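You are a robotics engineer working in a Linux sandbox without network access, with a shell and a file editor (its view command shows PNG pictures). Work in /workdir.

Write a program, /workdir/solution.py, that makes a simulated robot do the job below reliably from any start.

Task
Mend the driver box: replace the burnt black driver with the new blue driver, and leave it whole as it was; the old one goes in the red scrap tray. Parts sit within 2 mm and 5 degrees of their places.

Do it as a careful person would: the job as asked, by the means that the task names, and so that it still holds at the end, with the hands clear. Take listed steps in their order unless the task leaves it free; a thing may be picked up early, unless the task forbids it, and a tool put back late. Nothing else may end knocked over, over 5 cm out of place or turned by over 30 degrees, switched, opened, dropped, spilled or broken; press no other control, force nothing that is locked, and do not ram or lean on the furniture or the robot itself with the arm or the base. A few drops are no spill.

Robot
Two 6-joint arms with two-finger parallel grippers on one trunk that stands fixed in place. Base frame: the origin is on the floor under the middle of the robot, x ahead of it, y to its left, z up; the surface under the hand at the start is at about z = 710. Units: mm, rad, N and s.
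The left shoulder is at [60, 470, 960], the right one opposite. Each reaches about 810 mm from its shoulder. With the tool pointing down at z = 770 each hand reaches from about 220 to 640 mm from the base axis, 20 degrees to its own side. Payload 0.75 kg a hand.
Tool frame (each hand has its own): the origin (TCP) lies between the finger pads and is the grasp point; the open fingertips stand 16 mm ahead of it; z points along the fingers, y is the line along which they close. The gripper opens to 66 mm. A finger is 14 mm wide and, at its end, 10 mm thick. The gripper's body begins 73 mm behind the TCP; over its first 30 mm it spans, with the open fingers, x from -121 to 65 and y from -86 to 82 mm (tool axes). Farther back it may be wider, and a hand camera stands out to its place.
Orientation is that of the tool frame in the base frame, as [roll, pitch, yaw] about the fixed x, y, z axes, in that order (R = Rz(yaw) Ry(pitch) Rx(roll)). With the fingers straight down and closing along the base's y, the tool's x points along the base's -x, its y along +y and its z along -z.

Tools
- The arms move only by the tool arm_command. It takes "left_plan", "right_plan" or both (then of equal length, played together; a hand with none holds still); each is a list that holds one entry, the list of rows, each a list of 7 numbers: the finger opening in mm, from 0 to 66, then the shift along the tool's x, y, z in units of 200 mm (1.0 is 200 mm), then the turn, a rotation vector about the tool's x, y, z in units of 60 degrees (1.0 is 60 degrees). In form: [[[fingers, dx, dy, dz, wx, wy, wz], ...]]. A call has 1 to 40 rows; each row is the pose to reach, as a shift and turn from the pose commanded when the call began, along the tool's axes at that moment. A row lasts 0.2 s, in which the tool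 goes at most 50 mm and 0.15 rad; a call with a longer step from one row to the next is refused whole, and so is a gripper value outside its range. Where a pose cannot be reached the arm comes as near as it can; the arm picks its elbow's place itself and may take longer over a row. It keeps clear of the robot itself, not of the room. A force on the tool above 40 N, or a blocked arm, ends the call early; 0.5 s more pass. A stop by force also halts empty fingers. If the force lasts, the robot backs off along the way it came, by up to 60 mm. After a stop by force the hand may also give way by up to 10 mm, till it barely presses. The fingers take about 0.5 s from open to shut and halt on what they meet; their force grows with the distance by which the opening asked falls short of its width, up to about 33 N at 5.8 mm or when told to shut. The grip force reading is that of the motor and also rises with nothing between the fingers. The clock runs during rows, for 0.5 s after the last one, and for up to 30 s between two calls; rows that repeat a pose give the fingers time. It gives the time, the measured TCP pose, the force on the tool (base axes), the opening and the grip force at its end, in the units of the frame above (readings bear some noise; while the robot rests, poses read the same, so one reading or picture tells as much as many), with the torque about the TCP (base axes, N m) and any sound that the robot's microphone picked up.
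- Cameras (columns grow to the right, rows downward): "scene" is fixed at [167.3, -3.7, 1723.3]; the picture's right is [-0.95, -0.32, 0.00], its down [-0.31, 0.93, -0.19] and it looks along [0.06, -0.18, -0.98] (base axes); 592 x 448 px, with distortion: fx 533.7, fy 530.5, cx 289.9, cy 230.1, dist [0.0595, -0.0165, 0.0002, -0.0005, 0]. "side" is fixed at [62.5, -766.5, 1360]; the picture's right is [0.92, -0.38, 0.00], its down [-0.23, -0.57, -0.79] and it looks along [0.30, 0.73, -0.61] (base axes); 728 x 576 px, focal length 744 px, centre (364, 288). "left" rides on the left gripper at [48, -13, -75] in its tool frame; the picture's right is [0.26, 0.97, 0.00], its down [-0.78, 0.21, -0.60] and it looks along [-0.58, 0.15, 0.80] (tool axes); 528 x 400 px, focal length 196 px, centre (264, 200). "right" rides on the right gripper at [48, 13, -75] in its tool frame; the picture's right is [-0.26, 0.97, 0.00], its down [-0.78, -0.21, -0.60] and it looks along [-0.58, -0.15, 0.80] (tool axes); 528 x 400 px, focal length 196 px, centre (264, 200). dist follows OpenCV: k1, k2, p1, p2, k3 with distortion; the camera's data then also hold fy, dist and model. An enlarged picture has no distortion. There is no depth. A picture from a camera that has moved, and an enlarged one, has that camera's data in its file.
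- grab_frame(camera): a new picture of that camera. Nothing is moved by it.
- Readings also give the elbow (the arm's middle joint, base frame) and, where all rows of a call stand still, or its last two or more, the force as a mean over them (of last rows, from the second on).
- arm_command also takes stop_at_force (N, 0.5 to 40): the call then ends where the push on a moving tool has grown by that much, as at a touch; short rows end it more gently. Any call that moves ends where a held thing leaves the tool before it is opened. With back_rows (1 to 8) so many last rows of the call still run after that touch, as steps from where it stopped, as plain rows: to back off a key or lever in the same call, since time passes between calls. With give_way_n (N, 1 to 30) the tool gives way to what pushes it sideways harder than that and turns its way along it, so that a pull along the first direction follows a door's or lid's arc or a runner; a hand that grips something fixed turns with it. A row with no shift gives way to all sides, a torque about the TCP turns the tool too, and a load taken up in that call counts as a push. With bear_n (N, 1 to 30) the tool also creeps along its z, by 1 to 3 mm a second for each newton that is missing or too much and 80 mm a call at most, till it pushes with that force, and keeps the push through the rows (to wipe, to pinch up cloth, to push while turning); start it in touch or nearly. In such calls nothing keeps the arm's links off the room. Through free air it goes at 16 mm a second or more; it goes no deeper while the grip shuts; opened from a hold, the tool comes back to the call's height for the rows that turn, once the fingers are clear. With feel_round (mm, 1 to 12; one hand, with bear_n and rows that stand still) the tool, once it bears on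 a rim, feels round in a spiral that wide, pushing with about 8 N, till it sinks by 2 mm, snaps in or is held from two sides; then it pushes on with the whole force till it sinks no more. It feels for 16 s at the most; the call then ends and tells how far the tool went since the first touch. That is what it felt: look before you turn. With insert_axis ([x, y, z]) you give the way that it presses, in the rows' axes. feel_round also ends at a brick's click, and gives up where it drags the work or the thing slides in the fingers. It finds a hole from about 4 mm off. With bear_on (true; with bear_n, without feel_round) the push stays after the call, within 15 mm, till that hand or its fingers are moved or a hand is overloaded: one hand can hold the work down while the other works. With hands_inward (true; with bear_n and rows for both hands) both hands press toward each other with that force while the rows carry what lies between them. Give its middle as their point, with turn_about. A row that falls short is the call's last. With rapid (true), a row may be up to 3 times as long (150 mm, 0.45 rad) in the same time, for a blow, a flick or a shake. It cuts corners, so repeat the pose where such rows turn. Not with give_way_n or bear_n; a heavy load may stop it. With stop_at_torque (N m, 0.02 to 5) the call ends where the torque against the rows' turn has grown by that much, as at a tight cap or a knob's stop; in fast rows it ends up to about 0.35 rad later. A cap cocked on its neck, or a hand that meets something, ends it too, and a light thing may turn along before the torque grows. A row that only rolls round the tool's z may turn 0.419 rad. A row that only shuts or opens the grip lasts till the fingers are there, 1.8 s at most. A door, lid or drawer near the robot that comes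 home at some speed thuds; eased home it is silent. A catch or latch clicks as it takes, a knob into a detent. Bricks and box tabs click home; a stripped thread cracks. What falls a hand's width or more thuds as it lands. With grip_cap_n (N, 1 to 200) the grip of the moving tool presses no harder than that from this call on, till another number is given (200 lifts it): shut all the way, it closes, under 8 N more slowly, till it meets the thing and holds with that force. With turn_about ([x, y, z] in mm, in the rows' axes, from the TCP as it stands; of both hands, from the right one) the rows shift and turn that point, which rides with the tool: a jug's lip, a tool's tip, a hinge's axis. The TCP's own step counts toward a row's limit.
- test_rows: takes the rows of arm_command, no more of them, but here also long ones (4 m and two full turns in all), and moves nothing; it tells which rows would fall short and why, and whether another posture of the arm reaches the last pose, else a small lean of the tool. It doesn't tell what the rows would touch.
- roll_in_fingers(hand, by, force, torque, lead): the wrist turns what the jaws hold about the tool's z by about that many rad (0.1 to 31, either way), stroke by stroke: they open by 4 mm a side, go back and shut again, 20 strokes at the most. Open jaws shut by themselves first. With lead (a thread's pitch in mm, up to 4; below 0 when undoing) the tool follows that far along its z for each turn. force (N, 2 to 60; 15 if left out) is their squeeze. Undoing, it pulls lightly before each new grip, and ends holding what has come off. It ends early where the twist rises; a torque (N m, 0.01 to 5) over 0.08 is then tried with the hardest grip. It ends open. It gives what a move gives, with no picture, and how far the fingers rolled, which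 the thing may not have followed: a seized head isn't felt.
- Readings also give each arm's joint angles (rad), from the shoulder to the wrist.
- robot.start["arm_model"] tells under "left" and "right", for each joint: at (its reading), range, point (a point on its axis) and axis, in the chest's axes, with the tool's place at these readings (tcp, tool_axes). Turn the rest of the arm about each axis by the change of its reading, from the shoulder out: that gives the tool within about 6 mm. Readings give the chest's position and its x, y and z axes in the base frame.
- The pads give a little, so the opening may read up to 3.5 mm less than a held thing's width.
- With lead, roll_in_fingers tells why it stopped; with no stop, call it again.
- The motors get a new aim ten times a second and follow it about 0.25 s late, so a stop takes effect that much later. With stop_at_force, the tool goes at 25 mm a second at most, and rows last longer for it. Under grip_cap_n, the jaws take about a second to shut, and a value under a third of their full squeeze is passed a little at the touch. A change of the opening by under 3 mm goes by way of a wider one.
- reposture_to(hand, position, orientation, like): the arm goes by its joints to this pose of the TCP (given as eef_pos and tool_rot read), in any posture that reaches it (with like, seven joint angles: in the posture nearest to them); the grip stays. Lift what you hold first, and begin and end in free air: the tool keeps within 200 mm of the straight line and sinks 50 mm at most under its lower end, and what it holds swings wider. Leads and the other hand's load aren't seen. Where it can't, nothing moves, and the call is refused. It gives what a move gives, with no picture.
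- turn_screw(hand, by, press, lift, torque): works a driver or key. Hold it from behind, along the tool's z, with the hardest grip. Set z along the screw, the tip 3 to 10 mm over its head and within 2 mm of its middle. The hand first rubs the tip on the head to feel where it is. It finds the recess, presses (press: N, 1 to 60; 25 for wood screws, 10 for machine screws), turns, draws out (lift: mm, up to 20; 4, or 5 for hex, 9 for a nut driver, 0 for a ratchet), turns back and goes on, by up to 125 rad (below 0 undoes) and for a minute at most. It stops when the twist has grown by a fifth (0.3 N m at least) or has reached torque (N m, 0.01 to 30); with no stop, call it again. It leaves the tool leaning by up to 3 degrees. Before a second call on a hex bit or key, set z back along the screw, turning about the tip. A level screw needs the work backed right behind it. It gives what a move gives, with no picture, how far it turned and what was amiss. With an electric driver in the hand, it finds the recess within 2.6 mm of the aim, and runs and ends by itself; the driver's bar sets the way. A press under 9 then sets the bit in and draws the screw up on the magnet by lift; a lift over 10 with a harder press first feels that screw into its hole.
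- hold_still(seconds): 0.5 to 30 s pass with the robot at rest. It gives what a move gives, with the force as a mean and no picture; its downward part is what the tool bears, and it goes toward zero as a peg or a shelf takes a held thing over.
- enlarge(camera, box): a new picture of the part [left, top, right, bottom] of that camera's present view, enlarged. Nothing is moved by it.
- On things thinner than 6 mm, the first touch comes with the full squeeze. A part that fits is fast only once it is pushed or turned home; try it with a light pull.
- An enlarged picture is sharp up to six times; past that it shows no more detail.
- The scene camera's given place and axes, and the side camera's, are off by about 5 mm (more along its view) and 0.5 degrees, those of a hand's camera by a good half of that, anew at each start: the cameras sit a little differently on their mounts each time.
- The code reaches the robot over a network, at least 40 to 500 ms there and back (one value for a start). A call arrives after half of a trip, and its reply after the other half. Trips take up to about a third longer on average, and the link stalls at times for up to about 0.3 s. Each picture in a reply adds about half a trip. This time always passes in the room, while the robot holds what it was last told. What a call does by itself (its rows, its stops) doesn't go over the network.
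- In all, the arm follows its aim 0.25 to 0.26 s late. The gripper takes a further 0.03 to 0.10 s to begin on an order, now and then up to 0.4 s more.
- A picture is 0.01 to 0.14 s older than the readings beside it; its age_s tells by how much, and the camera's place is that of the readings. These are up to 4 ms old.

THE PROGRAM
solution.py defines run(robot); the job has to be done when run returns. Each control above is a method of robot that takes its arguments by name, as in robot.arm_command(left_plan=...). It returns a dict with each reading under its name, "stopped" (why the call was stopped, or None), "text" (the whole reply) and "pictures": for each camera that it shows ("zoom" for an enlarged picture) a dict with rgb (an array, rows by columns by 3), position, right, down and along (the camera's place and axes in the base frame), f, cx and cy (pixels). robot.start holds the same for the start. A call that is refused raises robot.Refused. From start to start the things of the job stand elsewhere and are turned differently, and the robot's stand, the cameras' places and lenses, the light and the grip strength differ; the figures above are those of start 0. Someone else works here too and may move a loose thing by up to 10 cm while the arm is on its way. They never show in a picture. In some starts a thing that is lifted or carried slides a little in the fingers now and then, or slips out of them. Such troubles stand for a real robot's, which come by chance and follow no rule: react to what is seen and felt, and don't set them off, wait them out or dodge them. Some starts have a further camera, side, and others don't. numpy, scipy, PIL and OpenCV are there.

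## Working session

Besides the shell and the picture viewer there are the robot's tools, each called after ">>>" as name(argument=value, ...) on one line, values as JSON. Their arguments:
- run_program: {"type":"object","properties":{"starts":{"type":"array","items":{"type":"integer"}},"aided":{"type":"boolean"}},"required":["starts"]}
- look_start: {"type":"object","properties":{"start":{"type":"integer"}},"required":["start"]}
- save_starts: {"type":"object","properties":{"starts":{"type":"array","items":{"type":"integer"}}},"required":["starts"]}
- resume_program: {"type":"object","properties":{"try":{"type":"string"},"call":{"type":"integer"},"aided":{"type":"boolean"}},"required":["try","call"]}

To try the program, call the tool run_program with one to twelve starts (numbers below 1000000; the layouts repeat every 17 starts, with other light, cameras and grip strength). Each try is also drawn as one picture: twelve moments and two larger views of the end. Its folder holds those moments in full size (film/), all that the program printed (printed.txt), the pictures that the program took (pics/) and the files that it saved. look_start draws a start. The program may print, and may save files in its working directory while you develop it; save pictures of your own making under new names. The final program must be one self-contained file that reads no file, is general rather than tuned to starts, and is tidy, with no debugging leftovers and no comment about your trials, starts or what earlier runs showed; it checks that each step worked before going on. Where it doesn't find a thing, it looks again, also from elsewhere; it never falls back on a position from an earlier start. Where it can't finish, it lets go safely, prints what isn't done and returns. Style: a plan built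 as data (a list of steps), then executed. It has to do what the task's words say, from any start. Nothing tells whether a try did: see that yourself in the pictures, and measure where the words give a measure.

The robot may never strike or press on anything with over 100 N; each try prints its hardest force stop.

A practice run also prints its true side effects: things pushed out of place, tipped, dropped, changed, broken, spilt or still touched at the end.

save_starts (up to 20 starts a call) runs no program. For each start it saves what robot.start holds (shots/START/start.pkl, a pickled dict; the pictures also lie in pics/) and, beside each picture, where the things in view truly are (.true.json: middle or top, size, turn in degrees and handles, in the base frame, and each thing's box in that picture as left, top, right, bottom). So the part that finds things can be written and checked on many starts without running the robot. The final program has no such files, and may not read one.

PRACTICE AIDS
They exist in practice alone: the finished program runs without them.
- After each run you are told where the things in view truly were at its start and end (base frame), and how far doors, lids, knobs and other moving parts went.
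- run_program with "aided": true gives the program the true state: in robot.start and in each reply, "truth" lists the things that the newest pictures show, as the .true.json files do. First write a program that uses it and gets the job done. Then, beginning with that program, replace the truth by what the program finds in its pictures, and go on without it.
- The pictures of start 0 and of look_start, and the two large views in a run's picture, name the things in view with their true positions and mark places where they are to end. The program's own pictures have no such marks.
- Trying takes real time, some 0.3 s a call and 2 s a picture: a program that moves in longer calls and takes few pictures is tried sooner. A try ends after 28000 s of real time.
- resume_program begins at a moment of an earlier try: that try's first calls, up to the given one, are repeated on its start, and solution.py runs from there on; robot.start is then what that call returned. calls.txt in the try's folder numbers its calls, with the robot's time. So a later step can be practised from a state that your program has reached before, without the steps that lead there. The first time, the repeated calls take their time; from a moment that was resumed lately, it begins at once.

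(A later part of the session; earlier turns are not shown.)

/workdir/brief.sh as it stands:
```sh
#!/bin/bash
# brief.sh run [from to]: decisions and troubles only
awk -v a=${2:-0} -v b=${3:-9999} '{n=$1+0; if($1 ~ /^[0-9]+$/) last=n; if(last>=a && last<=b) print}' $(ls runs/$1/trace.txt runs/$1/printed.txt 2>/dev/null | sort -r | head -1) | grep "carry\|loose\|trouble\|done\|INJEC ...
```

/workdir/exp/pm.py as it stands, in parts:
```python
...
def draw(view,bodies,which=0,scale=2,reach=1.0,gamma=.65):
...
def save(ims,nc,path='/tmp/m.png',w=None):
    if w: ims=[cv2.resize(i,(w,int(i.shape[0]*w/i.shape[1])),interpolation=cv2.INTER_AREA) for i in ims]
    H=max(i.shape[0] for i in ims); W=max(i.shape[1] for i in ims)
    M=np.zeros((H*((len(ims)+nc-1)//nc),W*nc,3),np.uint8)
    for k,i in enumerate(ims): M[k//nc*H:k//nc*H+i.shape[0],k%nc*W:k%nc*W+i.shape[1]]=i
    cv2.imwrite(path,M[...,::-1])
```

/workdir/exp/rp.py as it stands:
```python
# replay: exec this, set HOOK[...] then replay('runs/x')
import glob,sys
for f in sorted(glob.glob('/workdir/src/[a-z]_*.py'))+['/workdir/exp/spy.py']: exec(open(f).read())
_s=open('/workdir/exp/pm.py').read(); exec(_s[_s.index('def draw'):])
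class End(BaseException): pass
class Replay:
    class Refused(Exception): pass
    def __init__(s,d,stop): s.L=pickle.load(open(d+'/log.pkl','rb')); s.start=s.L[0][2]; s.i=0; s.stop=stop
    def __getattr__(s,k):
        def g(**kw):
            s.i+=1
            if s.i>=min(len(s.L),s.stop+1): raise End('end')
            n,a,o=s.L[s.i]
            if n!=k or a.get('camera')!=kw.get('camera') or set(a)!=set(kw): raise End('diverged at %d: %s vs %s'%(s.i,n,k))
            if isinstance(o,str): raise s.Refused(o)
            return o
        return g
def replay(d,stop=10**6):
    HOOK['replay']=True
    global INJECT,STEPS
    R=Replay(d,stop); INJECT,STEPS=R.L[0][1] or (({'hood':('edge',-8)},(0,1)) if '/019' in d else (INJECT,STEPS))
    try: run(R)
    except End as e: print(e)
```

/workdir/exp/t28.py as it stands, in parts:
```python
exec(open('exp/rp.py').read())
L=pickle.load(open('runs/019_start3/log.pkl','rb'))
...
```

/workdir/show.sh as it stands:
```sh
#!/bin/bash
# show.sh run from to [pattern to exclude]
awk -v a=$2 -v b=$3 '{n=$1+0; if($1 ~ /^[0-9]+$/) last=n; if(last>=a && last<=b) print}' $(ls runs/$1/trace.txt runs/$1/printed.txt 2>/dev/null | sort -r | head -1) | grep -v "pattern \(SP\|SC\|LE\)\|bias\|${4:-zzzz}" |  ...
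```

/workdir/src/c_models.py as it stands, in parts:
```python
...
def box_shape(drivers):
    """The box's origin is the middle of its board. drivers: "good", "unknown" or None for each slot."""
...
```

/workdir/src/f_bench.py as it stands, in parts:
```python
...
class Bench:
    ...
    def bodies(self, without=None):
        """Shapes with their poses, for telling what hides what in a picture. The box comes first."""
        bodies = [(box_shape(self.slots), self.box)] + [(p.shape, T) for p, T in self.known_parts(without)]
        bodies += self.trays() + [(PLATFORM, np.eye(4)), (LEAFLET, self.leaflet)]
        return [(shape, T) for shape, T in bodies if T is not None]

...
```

```bash
cd /workdir && ./show.sh 020_start105 38 62 "BOX" | cut -c1-170; echo; ./brief.sh 020_start108 | head -24
```

```text
   38 105.9 move r 1 (404 -168 745 y-90 t170) miss [-0.2 0.2 -0.1 | -0.0 0.1 0.0] w 47.4 Fz -1.4
   40 110.2 move r 1 (404 -167 790 y-90 t170) miss [1.9 -0.5 4.6 | 0.2 -0.3 0.1] w 65.5 Fz -2.2
   41 110.2 hood fit 1.00 408 [-2.0 -1.3 -0.6 | -0.2 1.5 -0.1]
   41 110.2 loose hood right True (407 -167 710 y180 t0) [([411.0, -172.0, 727.0], -1.0, 0)]
done: take the hood off and set it down
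   42 117.1 move r 21 (300 -340 1020 y-130 t155) miss [-2.8 -2.8 5.0 | 1.1 -1.2 -0.3] w 65.5 Fz 1.4
   43 123.2 move l 23 (308 48 873 y180 t180) miss [1.1 2.8 -11.4 | 1.9 0.3 -0.1] w 66.0 Fz -0.3
   44 123.2 box fit 0.68 225 [-2.0 0.7 2.4 | 0.6 -0.7 -0.1]
   45 123.2 box fit 0.78 240 [-2.1 0.3 1.0 | 0.2 -1.5 -0.0]
   45 123.2 box fit 0.34 120 [-1.2 -5.2 8.5 | 3.7 1.6 -0.3]
   45 123.2 box fit 0.16 16 [-3.5 0.4 1.2 | -1.2 1.2 2.2]
   45 123.2 box fit 0.72 236 [-2.0 0.3 2.0 | 0.9 -0.5 -0.2]
   45 123.2 box fit 0.67 179 [-2.2 0.7 0.8 | -0.3 -1.4 -0.0]
   45 123.2 box fit 0.35 107 [-1.0 -5.1 10.1 | 2.2 2.8 -0.2]
   45 123.2 box fit 0.37 58 [8.7 -11.9 3.3 | 9.5 -1.0 -2.5]
   45 123.2 box fit 0.68 186 [-2.2 0.6 0.9 | -0.2 -1.5 -0.1]
   45 123.2 slots ('good', None, 'good', 'good')
done: find the burnt driver
   45 123.2 carry burnt driver right grasp (-2 0 30 y180 t165) firm True to (255 -155 714 y174 t0) True
   46 132.5 move l 23 (300 340 1020 y130 t155) miss [-3.3 -2.1 5.1 | -1.4 -1.6 -0.0] w 66.0 Fz 2.2
   47 139.2 move r 26 (300 25 845 y-180 t165) miss [-0.8 0.1 -11.9 | -1.6 -0.9 0.0] w 24.8 Fz 0.2
   48 139.2 box fit 0.85 480 [4.5 0.5 2.3 | 0.5 -1.6 -0.4]
   49 141.4 move r 1 (300 25 809 y-180 t165) miss [-0.5 1.4 1.1 | 0.2 0.1 -0.0] w 24.8 Fz 2.0
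   50 141.4 box fit 0.83 508 [-0.2 0.2 -0.4 | -0.1 0.1 0.1]
   51 144.5 move r 1 (300 25 785 y-180 t165) miss [-0.5 0.6 1.0 | 0.3 -0.2 -0.1] w 24.8 Fz 1.6
   52 145.7 move r 1 (300 26 786 y180 t165) miss [0.0 -0.8 -0.7 | -0.2 0.1 -0.2] w 24.6 Fz -0.4
   54 148.9 move r 1 (300 27 787 y180 t165) miss [0.0 0.0 0.0 | 0.0 0.0 0.0] w 16.5 Fz 0.4
   56 152.9 move r 1 (299 26 832 y180 t165) miss [0.6 -0.7 -1.0 | -0.3 -0.3 -0.3] w 23.6 Fz -3.3
trouble: the fingers shut to 16 mm, which is not on the burnt driver
   57 159.7 move r 26 (300 -340 1020 y-130 t155) miss [-2.6 0.3 5.1 | 1.3 -1.0 -0.1] w 23.6 Fz 1.8
   58 159.7 box fit 0.90 198 [-2.5 2.0 5.2 | -0.3 -0.5 -0.1]
   58 159.7 box fit 0.19 30 [1.8 -5.0 1.2 | -0.1 0.1 -6.7]
   58 159.7 box fit 0.60 3 [-0.5 6.2 -0.0 | -0.0 -0.0 -1.1]
   58 159.7 box fit 0.88 192 [-0.7 0.0 5.3 | -0.3 -0.6 -0.1]
   58 159.7 table spots 83
   59 166.5 move l 22 (292 44 950 y180 t180) miss [2.3 2.3 -10.3 | 2.1 0.0 0.4] w 66.0 Fz -1.1
   60 166.5 box fit 0.77 240 [-0.1 -0.7 0.9 | 0.7 -0.5 0.5]
   61 173.1 move l 22 (300 340 1020 y130 t155) miss [-0.6 -1.2 5.0 | -1.4 -1.0 -0.1] w 66.0 Fz 2.4
   62 178.8 move r 21 (223 28 941 y-165 t160) miss [-1.8 1.0 -11.1 | -1.7 -0.9 -0.1] w 66.0 Fz -0.9

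19  49.7 loose new driver scene True (538 246 721 y-88 t100) [([548.0, 242.0, 718.0], 92.0, 100)]
done: find the box, the trays and the new driver
19  49.7 carry hood left grasp (0 3 34 y-90 t165) firm True to (354 184 710 y-30 t0) True
[26] ['heard: pop'] None
32  75.1 carry hood left grasp (0 2 34 y-90 t165) firm True to (354 184 710 y-30 t0) True
40  93.2 loose hood left True (355 182 710 y-30 t0) [([351.0, 178.0, 727.0], -30.0, 0)]
done: take the hood off and set it down
done: find the burnt driver
42  97.6 carry burnt driver right grasp (-4 0 29 y-0 t150) firm True to (410 -155 714 y-30 t0) True
[53] ['heard: pop'] None
54 125.9 carry burnt driver right grasp (-4 0 29 y-0 t150) firm True to (410 -155 714 y-30 t0) True
62 138.4 loose burnt driver right True (410 -153 714 y-31 t0) [([405.0, -159.0, 726.0], -32.0, 0)]
done: put the burnt driver in the scrap tray
62 138.4 carry new driver left grasp (-0 -10 3 y90 t60) firm False to (523 174 721 y-30 t100) False
65 152.5 loose new driver left True (538 247 721 y-88 t100) [([548.0, 242.0, 718.0], 92.0, 100)]
67 154.5 loose new driver left True (537 247 721 y-88 t100) [([548.0, 242.0, 718.0], 92.0, 100)]
72 160.9 carry new driver left grasp (1 -12 3 y98 t65) firm False to (523 174 721 y-30 t100) False
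80 174.1 loose new driver left True (522 172 721 y-30 t100) [([526.0, 181.0, 718.0], 150.0, 100)]
80 174.1 carry new driver left grasp (1 -11 28 y90 t135) firm False to (424 184 710 y120 t0) False
82 184.8 loose new driver left True (528 175 721 y-32 t100) [([526.0, 181.0, 718.0], 150.0, 100)]
84 186.6 loose new driver left True (528 175 721 y-32 t100) [([526.0, 181.0, 718.0], 150.0, 100)]
trouble: the fingers shut to 0 mm, which is not on the new driver
98 205.2 loose new driver scene True (522 175 721 y-30 t100) [([526.0, 181.0, 718.0], 150.0, 100)]
108 223.4 carry new driver left grasp (1 -13 25 y-90 t120) firm False to (564 148 710 y180 t0) False
```

```bash
cd /workdir && ./show.sh 020_start108 80 112 "BOX\|box fit" | cut -c1-170 | head -50; cat > exp/t29.py <<'E'
import sys
exec(open('exp/rp.py').read())
ims=[]; seen=set(); want=list(map(int,sys.argv[2:]))
def h(n,o,b,v,T,*a,**k):
    if n in want and n not in seen: seen.add(n); ims.append(draw(v,[(box_shape(b.slots),o.pose)]+b.bodies()[1:]))
HOOK['fit_box']=h
replay('runs/'+sys.argv[1],max(want)+1)
save(ims,2,w=950)
E
python exp/t29.py 020_start105 48 50 | tail -1
```

```text
   80 174.1 driver fits ['0.67+1.00 n143 (522 173 721 y-30 t99)..]
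   80 174.1 loose new driver left True (522 172 721 y-30 t100) [([526.0, 181.0, 718.0], 150.0, 100)]
   80 174.1 carry new driver left grasp (1 -11 28 y90 t135) firm False to (424 184 710 y120 t0) False
   81 184.8 move l 19 (537 197 787 y60 t125) miss [-0.7 -1.0 -0.5 | 0.1 0.2 -0.0] w 27.7 Fz 3.1
   82 184.8 driver fits ['0.78+0.95 n259 (526 173 722 y-32 t102)..]
   82 184.8 loose new driver left True (528 175 721 y-32 t100) [([526.0, 181.0, 718.0], 150.0, 100)]
   83 186.6 move l 1 (544 199 751 y58 t125) miss [-3.1 -0.9 10.7 | 0.6 -0.3 0.7] w 27.7 Fz 2.6
   84 186.6 driver fits ['0.75+0.86 n222 (528 175 720 y-32 t100)..]
   84 186.6 loose new driver left True (528 175 721 y-32 t100) [([526.0, 181.0, 718.0], 150.0, 100)]
   85 188.3 move l 1 (544 199 727 y58 t125) miss [-2.6 -2.4 31.4 | 0.2 -0.9 0.8] w 27.7 Fz 1.4
   86 189.7 move l 1 (544 199 741 y58 t125) miss [-2.0 -2.9 19.4 | 0.2 -0.7 0.9] w 27.7 Fz 2.6
   87 191.0 move l 1 (546 200 724 y58 t125) miss [-1.8 -5.0 35.6 | 0.3 -1.1 1.2] w 27.7 Fz 1.7
   88 192.4 move l 1 (544 199 741 y58 t125) miss [4.7 -5.5 24.9 | 0.1 -1.9 1.4] w 27.7 Fz 0.0
   89 193.2 move l 1 (546 202 724 y58 t125) miss [2.7 -8.5 41.7 | 0.1 -1.9 1.4] w 27.7 Fz 0.9
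   90 194.8 move l 1 (544 199 741 y58 t125) miss [5.2 -8.8 31.1 | -0.2 -1.6 1.0] w 27.7 Fz -0.7
   91 196.1 move l 1 (543 202 724 y58 t125) miss [13.4 -14.4 57.0 | -0.5 -2.4 1.6] w 27.7 Fz 0.1
   92 197.3 move l 1 (556 187 781 y56 t126) miss [16.1 -10.8 35.3 | 0.2 -1.1 1.5] w 27.7 Fz -1.3
   94 199.9 move l 1 (572 176 817 y57 t127) miss [8.4 -8.1 29.3 | 0.8 -1.2 1.3] w 0.0 Fz -2.4
   96 203.7 move l 1 (578 168 884 y58 t128) miss [6.8 -6.2 -3.8 | 0.4 -2.1 0.8] w 28.1 Fz -1.2
trouble: the fingers shut to 0 mm, which is not on the new driver
   97 205.2 move l 34 (300 340 1020 y130 t155) miss [295.4 -183.3 -117.3 | -22.2 -8.1 -60.6] w 28.1 Fz 0.9
   98 205.2 driver fits ['0.63+0.64 n76 (523 175 720 y-30 t100)..]
   98 205.2 loose new driver scene True (522 175 721 y-30 t100) [([526.0, 181.0, 718.0], 150.0, 100)]
  100 207.2 move l 33 (300 340 1020 y130 t155) miss [295.2 -184.3 -114.8 | -22.1 -8.6 -60.8] w 28.1 Fz 0.9
  101 207.2 table spots 122
  103 210.1 move l 16 (379 43 941 y180 t160) miss [192.9 93.3 -17.8 | -22.0 -17.1 -111.3] w 65.9 Fz -3.0
  106 217.6 move l 32 (300 340 1020 y130 t155) miss [411.7 -171.8 -84.5 | 67.9 -46.8 -20.9] w 65.9 Fz -1.0
  107 223.4 move r 23 (355 20 917 y-165 t150) miss [-2.9 1.9 -8.7 | -1.1 -0.5 0.2] w 65.5 Fz -0.3
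  108 223.4 carry new driver left grasp (1 -13 25 y-90 t120) firm False to (564 148 710 y180 t0) False
  109 234.6 move r 23 (300 -340 1020 y-130 t155) miss [1.0 0.6 6.1 | 1.5 -1.1 -0.4] w 65.5 Fz 0.6
trouble: the left arm refuses: -7.580109036058539 is not a number from -7.5 to 7.5
trouble: the left arm refuses: -7.580109036058539 is not a number from -7.5 to 7.5
trouble: the left arm refuses: -7.580109036058539 is not a number from -7.5 to 7.5
trouble: the left arm refuses: -7.580109036058539 is not a number from -7.5 to 7.5
trouble: the left arm refuses: -7.580109036058539 is not a number from -7.5 to 7.5
trouble: the left arm refuses: -7.580109036058539 is not a number from -7.5 to 7.5
trouble: the left arm refuses: -7.580109036058539 is not a number from -7.5 to 7.5
trouble: the left arm refuses: -7.580109036058539 is not a number from -7.5 to 7.5
trouble: the left arm refuses: -7.580109036058539 is not a number from -7.5 to 7.5
trouble: the left arm refuses: -7.580109036058539 is not a number from -7.5 to 7.5
trouble: the left arm refuses: -7.580109036058539 is not a number from -7.5 to 7.5
trouble: the left arm refuses: -7.580109036058539 is not a number from -7.5 to 7.5
trouble: the left arm refuses: -7.580109036058539 is not a number from -7.5 to 7.5
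trouble: the left arm refuses: -7.580109036058539 is not a number from -7.5 to 7.5
trouble: the left arm refuses: -7.580109036058539 is not a number from -7.5 to 7.5
trouble: the left arm refuses: -7.580109036058539 is not a number from -7.5 to 7.5
trouble: the left arm refuses: -7.580109036058539 is not a number from -7.5 to 7.5
not done: plug the new driver in; put the hood back; move the hands clear
calls 126 pics 34 robot time 234.6 real 346 cpu 49
end
```

View /tmp/m.png

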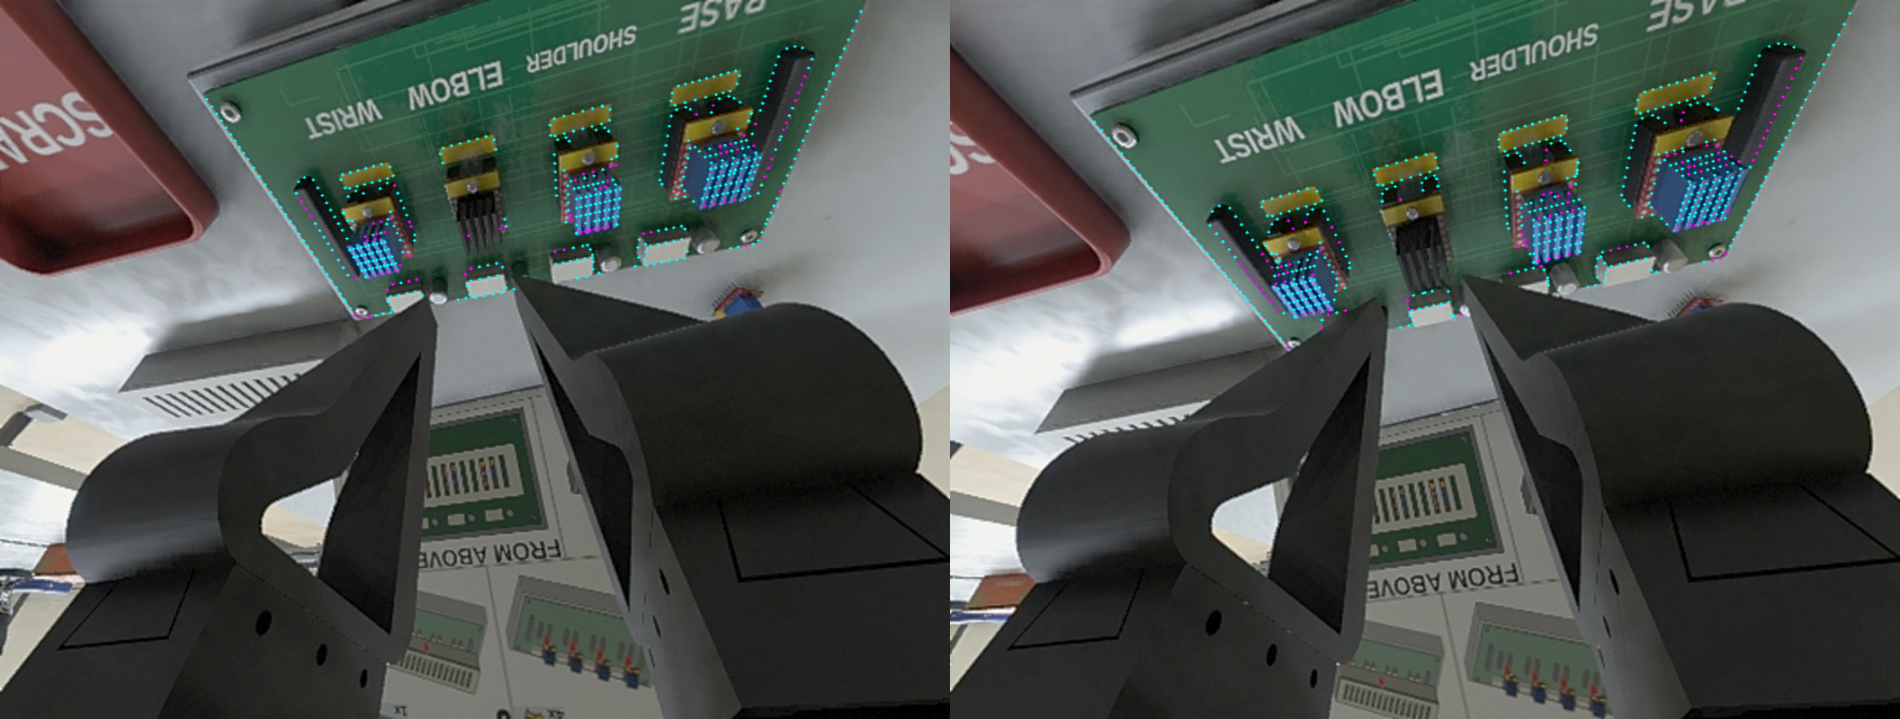

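```bash
cd /workdir; wc -l src/*; cat mk.sh brief.sh show.sh; ls runs | tail -20
```

```text
   78 src/a_geometry.py
  426 src/b_vision.py
  148 src/c_models.py
   60 src/d_kinematics.py
  192 src/e_hand.py
  138 src/f_bench.py
  162 src/g_planner.py
  295 src/h_looking.py
  394 src/i_job.py
 1893 total
#!/bin/bash
# usage: mk.sh ['dev settings']  -> dev build (Spy + prints);  mk.sh clean -> final build
cd /workdir
if [ "$1" = clean ]; then cat src/[a-z]_*.py > solution.py; else cat src/[a-z]_*.py exp/spy.py > solution.py; echo "$1" >> solution.py; fi
python -m py_compile solution.py && (python -m pyflakes solution.py 2>/dev/null | head); wc -l solution.py
#!/bin/bash
# brief.sh run [from to]: decisions and troubles only
awk -v a=${2:-0} -v b=${3:-9999} '{n=$1+0; if($1 ~ /^[0-9]+$/) last=n; if(last>=a && last<=b) print}' $(ls runs/$1/trace.txt runs/$1/printed.txt 2>/dev/null | sort -r | head -1) | grep "carry\|loose\|trouble\|done\|INJECT\|heard\|calls\|lost\|left the\|drag${4:+\|$4}" | sed 's/^ *//' | cut -c1-150
#!/bin/bash
# show.sh run from to [pattern to exclude]
awk -v a=$2 -v b=$3 '{n=$1+0; if($1 ~ /^[0-9]+$/) last=n; if(last>=a && last<=b) print}' $(ls runs/$1/trace.txt runs/$1/printed.txt 2>/dev/null | sort -r | head -1) | grep -v "pattern \(SP\|SC\|LE\)\|bias\|${4:-zzzz}" | sed "s/', '[^]]*\]/..]/" | cut -c1-190
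015_start17
015_start19
015_start23
015_start24
016_start19
016_start2
016_start24
016_start5
017_start24
017_start5
018_start12
018_start3
019_start12
019_start3
020_start102
020_start103
020_start104
020_start105
020_start106
020_start108
```

```bash
cd /workdir; cat src/a_geometry* src/d_kinematics* src/e_hand*
```

```text
from collections import namedtuple
from copy import copy
from functools import lru_cache
from itertools import product

import cv2
import numpy as np
from scipy.spatial import ConvexHull
from scipy.spatial.transform import Rotation

# ---------------------------------------------------------------- poses (4 x 4 matrices, mm)

UP = np.array([0.0, 0.0, 1.0])


def turn(vector):
    return Rotation.from_rotvec(vector).as_matrix()


def turn_vector(matrix):
    return Rotation.from_matrix(matrix[:3, :3]).as_rotvec()


def pose(position=(0, 0, 0), rotation=None):
    T = np.eye(4)
    T[:3, 3] = position
    if rotation is not None:
        T[:3, :3] = rotation
    return T


def flat_pose(x, y, z, yaw=0.0):
    return pose((x, y, z), turn((0, 0, yaw)))


def inverse(T):
    return pose(-T[:3, :3].T @ T[:3, 3], T[:3, :3].T)


def apply(T, points):
    return np.asarray(points, float) @ T[:3, :3].T + T[:3, 3]


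def shifted(T, shift):
    return pose(shift) @ T


def raised(T, height):
    return shifted(T, (0, 0, height))


def nudged(T, twist, about=None):
    """T shifted by twist[:3] and turned by twist[3:] (base axes) about a point, by default its origin."""
    about = T[:3, 3] if about is None else about
    R = turn(twist[3:])
    return pose(about + twist[:3] - R @ about, R) @ T


def twist_between(A, B, point=(0, 0, 0)):
    """The shift of a point of A's frame, and the turn, that take A to B (base axes)."""
    return np.r_[apply(B, point) - apply(A, point), turn_vector(B[:3, :3] @ A[:3, :3].T)]


def between(A, B, reach, angle):
    """Evenly spaced poses after A up to B, no farther apart than reach (mm) and angle (rad)."""
    twist = twist_between(A, B)
    count = max(1, int(np.ceil(max(length(twist[:3]) / reach, length(twist[3:]) / angle))))
    return [nudged(A, twist * (k + 1) / count) for k in range(count)]


def yaw_of(T):
    return np.arctan2(T[1, 0], T[0, 0])


def length(vector):
    return float(np.linalg.norm(vector))


# ---------------------------------------------------------------- the arms' kinematics

DOWN = np.diag([-1.0, 1.0, -1.0])


def pointing_down(heading=0.0, tilt=0.0):
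    """A tool orientation: the hand camera looks along heading, and tilt swings the fingers that way too."""
    return turn((0, 0, heading)) @ DOWN @ turn((0, -tilt, 0))


class Chain:
    """An arm with a ball wrist, elbow up. Its joints: swing, shoulder, elbow, forearm roll, wrist, hand roll."""

    FLANGE = turn((0, -np.pi / 2, 0)) @ DOWN

    def __init__(self, start, side):
        model = start["arm_model"][side]
        chest = pose(start["chest position"], np.array(start["chest axes"], float).T)
        _, shoulder, _, elbow, _, wrist, _ = apply(chest, model["point"])
        self.shoulder = shoulder
        self.upper_arm, self.forearm = length(elbow - shoulder), length(wrist - elbow)
        self.hand = length(apply(chest, model["tcp"]) - wrist)
        self.most_bend, self.most_roll = model["range"][5][1], model["range"][6][1]

    def span(self, T):
        return T[..., :3, 3] - self.hand * T[..., :3, 2] - self.shoulder

    def joints(self, T):
        """The joint angles for one tool pose or an array of them."""
        x, y, z = np.moveaxis(self.span(T), -1, 0)
        a, b = self.upper_arm, self.forearm
        elbow = np.arccos(np.clip((x * x + y * y + z * z - a * a - b * b) / (2 * a * b), -1, 0.9995))
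        swing = np.arctan2(y, x)
        shoulder = -np.arctan2(z, np.hypot(x, y)) - np.arctan2(b * np.sin(elbow), a + b * np.cos(elbow))
        forearm = Rotation.from_euler("ZY", np.stack([swing, shoulder + elbow], -1)).as_matrix()
        M = np.swapaxes(forearm, -1, -2) @ T[..., :3, :3] @ self.FLANGE.T
        wrist = np.arctan2(M[..., 1, 0], -M[..., 2, 0]), np.arccos(np.clip(M[..., 0, 0], -1, 1))
        return np.stack([swing, shoulder, elbow, *wrist, np.arctan2(M[..., 0, 1], M[..., 0, 2])], -1)

    def forward(self, joints):
        """The tool's pose and its Jacobian (mm, rad)."""
        R, point, axes, points = np.eye(3), self.shoulder, [], []
        links = (0, self.upper_arm, self.forearm, 0, 0, self.hand)
        for axis, angle, link in zip(np.eye(3)[[2, 1, 1, 0, 1, 0]], joints, links):
            axes.append(R @ axis)
            points.append(point)
            R = R @ turn(axis * angle)
            point = point + link * R[:, 0]
        return pose(point, R @ self.FLANGE), np.hstack([np.cross(axes, point - np.array(points)), axes]).T

    def strain(self, T):
        """0 for an easy pose, 1 at the bounds of what the arm does well, more beyond them."""
        span = np.linalg.norm(self.span(T), axis=-1)
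        _, _, _, twist, bend, roll = np.moveaxis(self.joints(T), -1, 0)
        full = self.upper_arm + self.forearm
        return np.max([(span - full + 66) / 52, (290 - span) / 80, (np.abs(twist) - 0.8) / 0.7,
                       (0.7 - bend) / 0.4, (bend - self.most_bend + 0.4) / 0.28,
                       (np.abs(roll) - self.most_roll + 0.6) / 0.42, np.zeros_like(span)], axis=0)


# ---------------------------------------------------------------- one arm with its gripper and camera

OPEN, SHUT = 66.0, 0.0


class Trouble(Exception):
    """Something did not go as meant."""


def backed(T, distance):
    """The fingers' pose moved as nearly upward as it can be without moving along their closing line."""
    up = UP - T[2, 1] * T[:3, 1]
    return shifted(T, distance * up / length(up))


class Hand:
    """Moves the fingers to poses in the room as the hand's own camera sees it.

    The joints are soft and stick, so each rests somewhere in a band about its aim. The middles and widths of the
    bands are learnt from the readings, and the aim runs ahead of each joint by what that joint lags.
    """

    USUAL_FINGERS = pose((3.7, 0.0, -1.5))
    HALF_BANDS = np.array([3.0, 20.0, 5.0, 3.5, 5.5, 3.5]) * 1e-3
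    STIFFNESS = np.array([100.0, 150.0, 170.0, 80.0, 80.0, 15.0]) * 1e3

    def __init__(self, robot, side):
        self.robot, self.side = robot, side
        self.chain = Chain(robot.start, side)
        self.take_readings(robot.start)
        self.camera = View(robot.start["pictures"][side]).carried(inverse(self.reading))
        self.aim = self.reading.copy()
        self.opening = min(OPEN, self.width)
        self.fingers, self.finger_views = self.USUAL_FINGERS, []
        self.bias = np.zeros(6)
        self.play = np.stack([np.zeros(6), self.HALF_BANDS], 1)
        self.doubt = np.array([np.diag([0.02, 0.2 * half]) ** 2 for half in self.HALF_BANDS])
        self.heard = ""

    def take_readings(self, reply):
        own = {key[len(self.side) + 1:]: value for key, value in reply.items() if key.startswith(self.side + "_")}
        self.reading = pose(own["eef_pos"], Rotation.from_euler("xyz", own["tool_rot"]).as_matrix())
        self.joints = self.chain.joints(self.reading)
        self.width, self.upthrust = own["grip_width"], own["ft_force"][2]

    @property
    def pose(self):
        """Where the fingers are in the room: the reading, put right by what the camera has shown."""
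        return self.as_seen(self.reading)

    def as_seen(self, reading):
        return nudged(reading @ self.fingers, self.bias)

    def as_read(self, T):
        """What the arm reads with the fingers at a pose, or at each of an array of poses."""
        T = np.array(T)
        T[..., :3, :3] = turn(-self.bias[3:]) @ T[..., :3, :3]
        T[..., :3, 3] -= self.bias[:3]
        return T @ inverse(self.fingers)

    def correct(self, change):
        """Take in that the fingers, and all that their camera has just shown, really lie off by a change."""
        self.bias = twist_between(self.reading @ self.fingers, change @ self.pose)

    def picture(self, points=None):
        """A view in the tool's frame; with points, an enlarged one of the part that holds them. The arm creeps on
        a little after a move, so the camera's place also renews the reading."""
        if points is None:
            view = View(self.robot.grab_frame(camera=self.side)["pictures"][self.side])
        else:
            view = View(enlarged(self.robot, self.side, self.camera.carried(self.pose @ inverse(self.fingers)), points))
        self.reading = view.frame @ inverse(self.camera.frame)
        return view.carried(inverse(self.reading))

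    def look(self, points=None):
        view = self.picture(points).carried(self.pose @ inverse(self.fingers))
        view.screens = [(finger_screen(self.width), self.pose)]
        return view

    def find_fingers(self):
        """The camera sits a little differently each time; pictures of the open fingers before several
        backgrounds tell how. Each call adds one."""
        shape, usual = finger_shape(OPEN), self.USUAL_FINGERS
        outline = apply(self.pose @ inverse(self.fingers) @ usual, list(product((-18, 14), (-48, 48), (-12, 26))))
        self.finger_views.append(self.picture(outline))
        shifts = np.array(list(product(np.arange(-10.0, 11.0), repeat=3)))
        contrast = sum(edge_contrast(shape, usual, view, shifts, 1.0) for view in self.finger_views)
        rough = shifted(usual, shifts[contrast.argmax()])
        fit = fit_shape(shape, rough, self.finger_views, (1.5, 1, 0.6, 0.6), [3] * 3 + [0.003] * 3)
        if fit.share > 0.6:
            self.fingers = fit.pose

    def command(self, control, **arguments):
        try:
            reply = control(**arguments)
        except self.robot.Refused as refusal:
            raise Trouble(f"the {self.side} arm refuses: {refusal}") from None
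        self.take_readings(reply)
        return reply

    def send(self, aims, opening):
        """Command a string of aims, cut into such rows and calls as the robot takes."""
        rows = [T for A, B in zip([self.aim] + aims, aims) for T in between(A, B, 48.0, 0.145)]
        self.opening, self.heard = float(opening), ""
        for first in range(0, len(rows), 40):
            batch = rows[first:first + 40]
            steps = [inverse(self.aim) @ aim for aim in batch]
            plan = [[self.opening, *(s[:3, 3] / 200).tolist(), *(turn_vector(s) / np.radians(60)).tolist()]
                    for s in steps]
            reply = self.command(self.robot.arm_command, **{self.side + "_plan": [plan]})
            self.heard += " ".join(line for line in reply["text"].splitlines() if line.startswith("heard"))
            self.aim = batch[-1]
            if reply["stopped"]:
                self.aim = self.reading
                angles = Rotation.from_matrix(self.aim[:3, :3]).as_euler("xyz")
                self.command(self.robot.reposture_to, hand=self.side, position=self.aim[:3, 3].tolist(),
                             orientation=angles.tolist())
                raise Trouble(f"the {self.side} arm {reply['stopped']}")

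    def aim_for(self, reading, heading, force=0.0):
        """The aim that brings the joints, each moving one way (heading), to a reading against a downward force."""
        J = self.chain.forward(self.chain.joints(reading))[1]
        return nudged(reading, J @ (heading * self.play[:, 1] - self.play[:, 0] + J[2] * force / self.STIFFNESS))

    def move(self, *poses, opening=None, pace=40.0, touching=False):
        """Go through poses in straight lines, by pace (mm) a row."""
        last, setout, upthrust = self.reading, self.joints, self.upthrust
        heading, extreme, aims = np.zeros(6), setout, []
        for goal in map(self.as_read, poses):
            for T in between(last, goal, pace, min(0.13, pace / 150)):
                joints = self.chain.joints(T)
                turned = np.abs(joints - extreme) > 1e-3
                heading = np.where(turned, np.sign(joints - extreme), heading)
                extreme = np.where(turned, joints, extreme)
                aims.append(self.aim_for(T, heading))
            last = goal
        self.send(aims + aims[-1:] * (1 if pace < 15 else 3), self.opening if opening is None else opening)
        if not touching and self.upthrust < max(upthrust, 3) + 4:
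            self.learn_play(heading, length(self.joints - setout))

    def push(self, goal, force):
        """Slowly build up a force (N, upward) on what holds the fingers at or short of a pose."""
        reading = self.as_read(goal)
        heading = np.clip((self.chain.joints(raised(reading, np.sign(force))) - self.chain.joints(reading)) / 3e-4, -1, 1)
        aims = between(self.aim, self.aim_for(reading, heading, force), 2.5, 0.02)
        self.send(aims + aims[-1:], self.opening)

    def learn_play(self, heading, travel):
        lag = self.joints - self.chain.joints(self.aim)
        for j in range(6):
            self.doubt[j] += np.diag([0.03 * travel + 3e-4, 0.1 * travel * self.HALF_BANDS[j] + 1e-4]) ** 2
            sense = np.array([1.0, -heading[j]])
            noise = 3e-3 + (0 if heading[j] else self.play[j, 1])
            gain = self.doubt[j] @ sense / (sense @ self.doubt[j] @ sense + noise ** 2)
            self.play[j] += gain * (lag[j] - sense @ self.play[j])
            self.doubt[j] -= np.outer(gain, sense @ self.doubt[j])
        self.play[:, 1] = np.clip(self.play[:, 1], 0.6 * self.HALF_BANDS, 1.6 * self.HALF_BANDS)

    def descend(self, goal):
        """Come down to a pose, again if the sticking joints leave the fingers off it. A light touch at the
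        very end does no harm."""
        lead, free = np.zeros(3), max(self.upthrust, 1.5)
        for misses in range(4):
            if misses:
                self.move(backed(goal, 14), pace=8)
            self.move(shifted(goal, lead), pace=5)
            miss, touching = (self.pose - goal)[:3, 3], self.upthrust > free + 5
            if touching and (miss[2] > 4 or length(miss[:2]) > 3):
                self.move(backed(goal, 40), pace=10, touching=True)
                raise Trouble(f"the {self.side} fingers meet something on their way down")
            if length(miss * (1, 1, 0.6 * (not touching))) < 1.5:
                return
            lead = np.clip(lead - 0.7 * miss * (1, 1, not touching), -3, 3)

    def ease(self):
        """Stop pushing: aim each joint at the middle of its band, where it gives way to both sides alike."""
        self.move(self.pose, pace=10, touching=True)

    def grip(self, opening):
        self.ease()
        self.send([self.aim] * 4, opening)


def enlarged(robot, camera, view, points):
    """A sharper picture of the part of a camera's view that holds the points."""
    pixels = np.clip(view.project(points)[0], 0, view.size)
    share = np.clip((np.ptp(pixels, axis=0) / view.size).max(), 1 / 6, 0.95)
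    half = np.floor(share * view.size / 2)
    middle = np.round(np.clip((pixels.min(0) + pixels.max(0)) / 2, half, view.size - half))
    return robot.enlarge(camera=camera, box=[int(v) for v in np.r_[middle - half, middle + half]])["pictures"]["zoom"]
```

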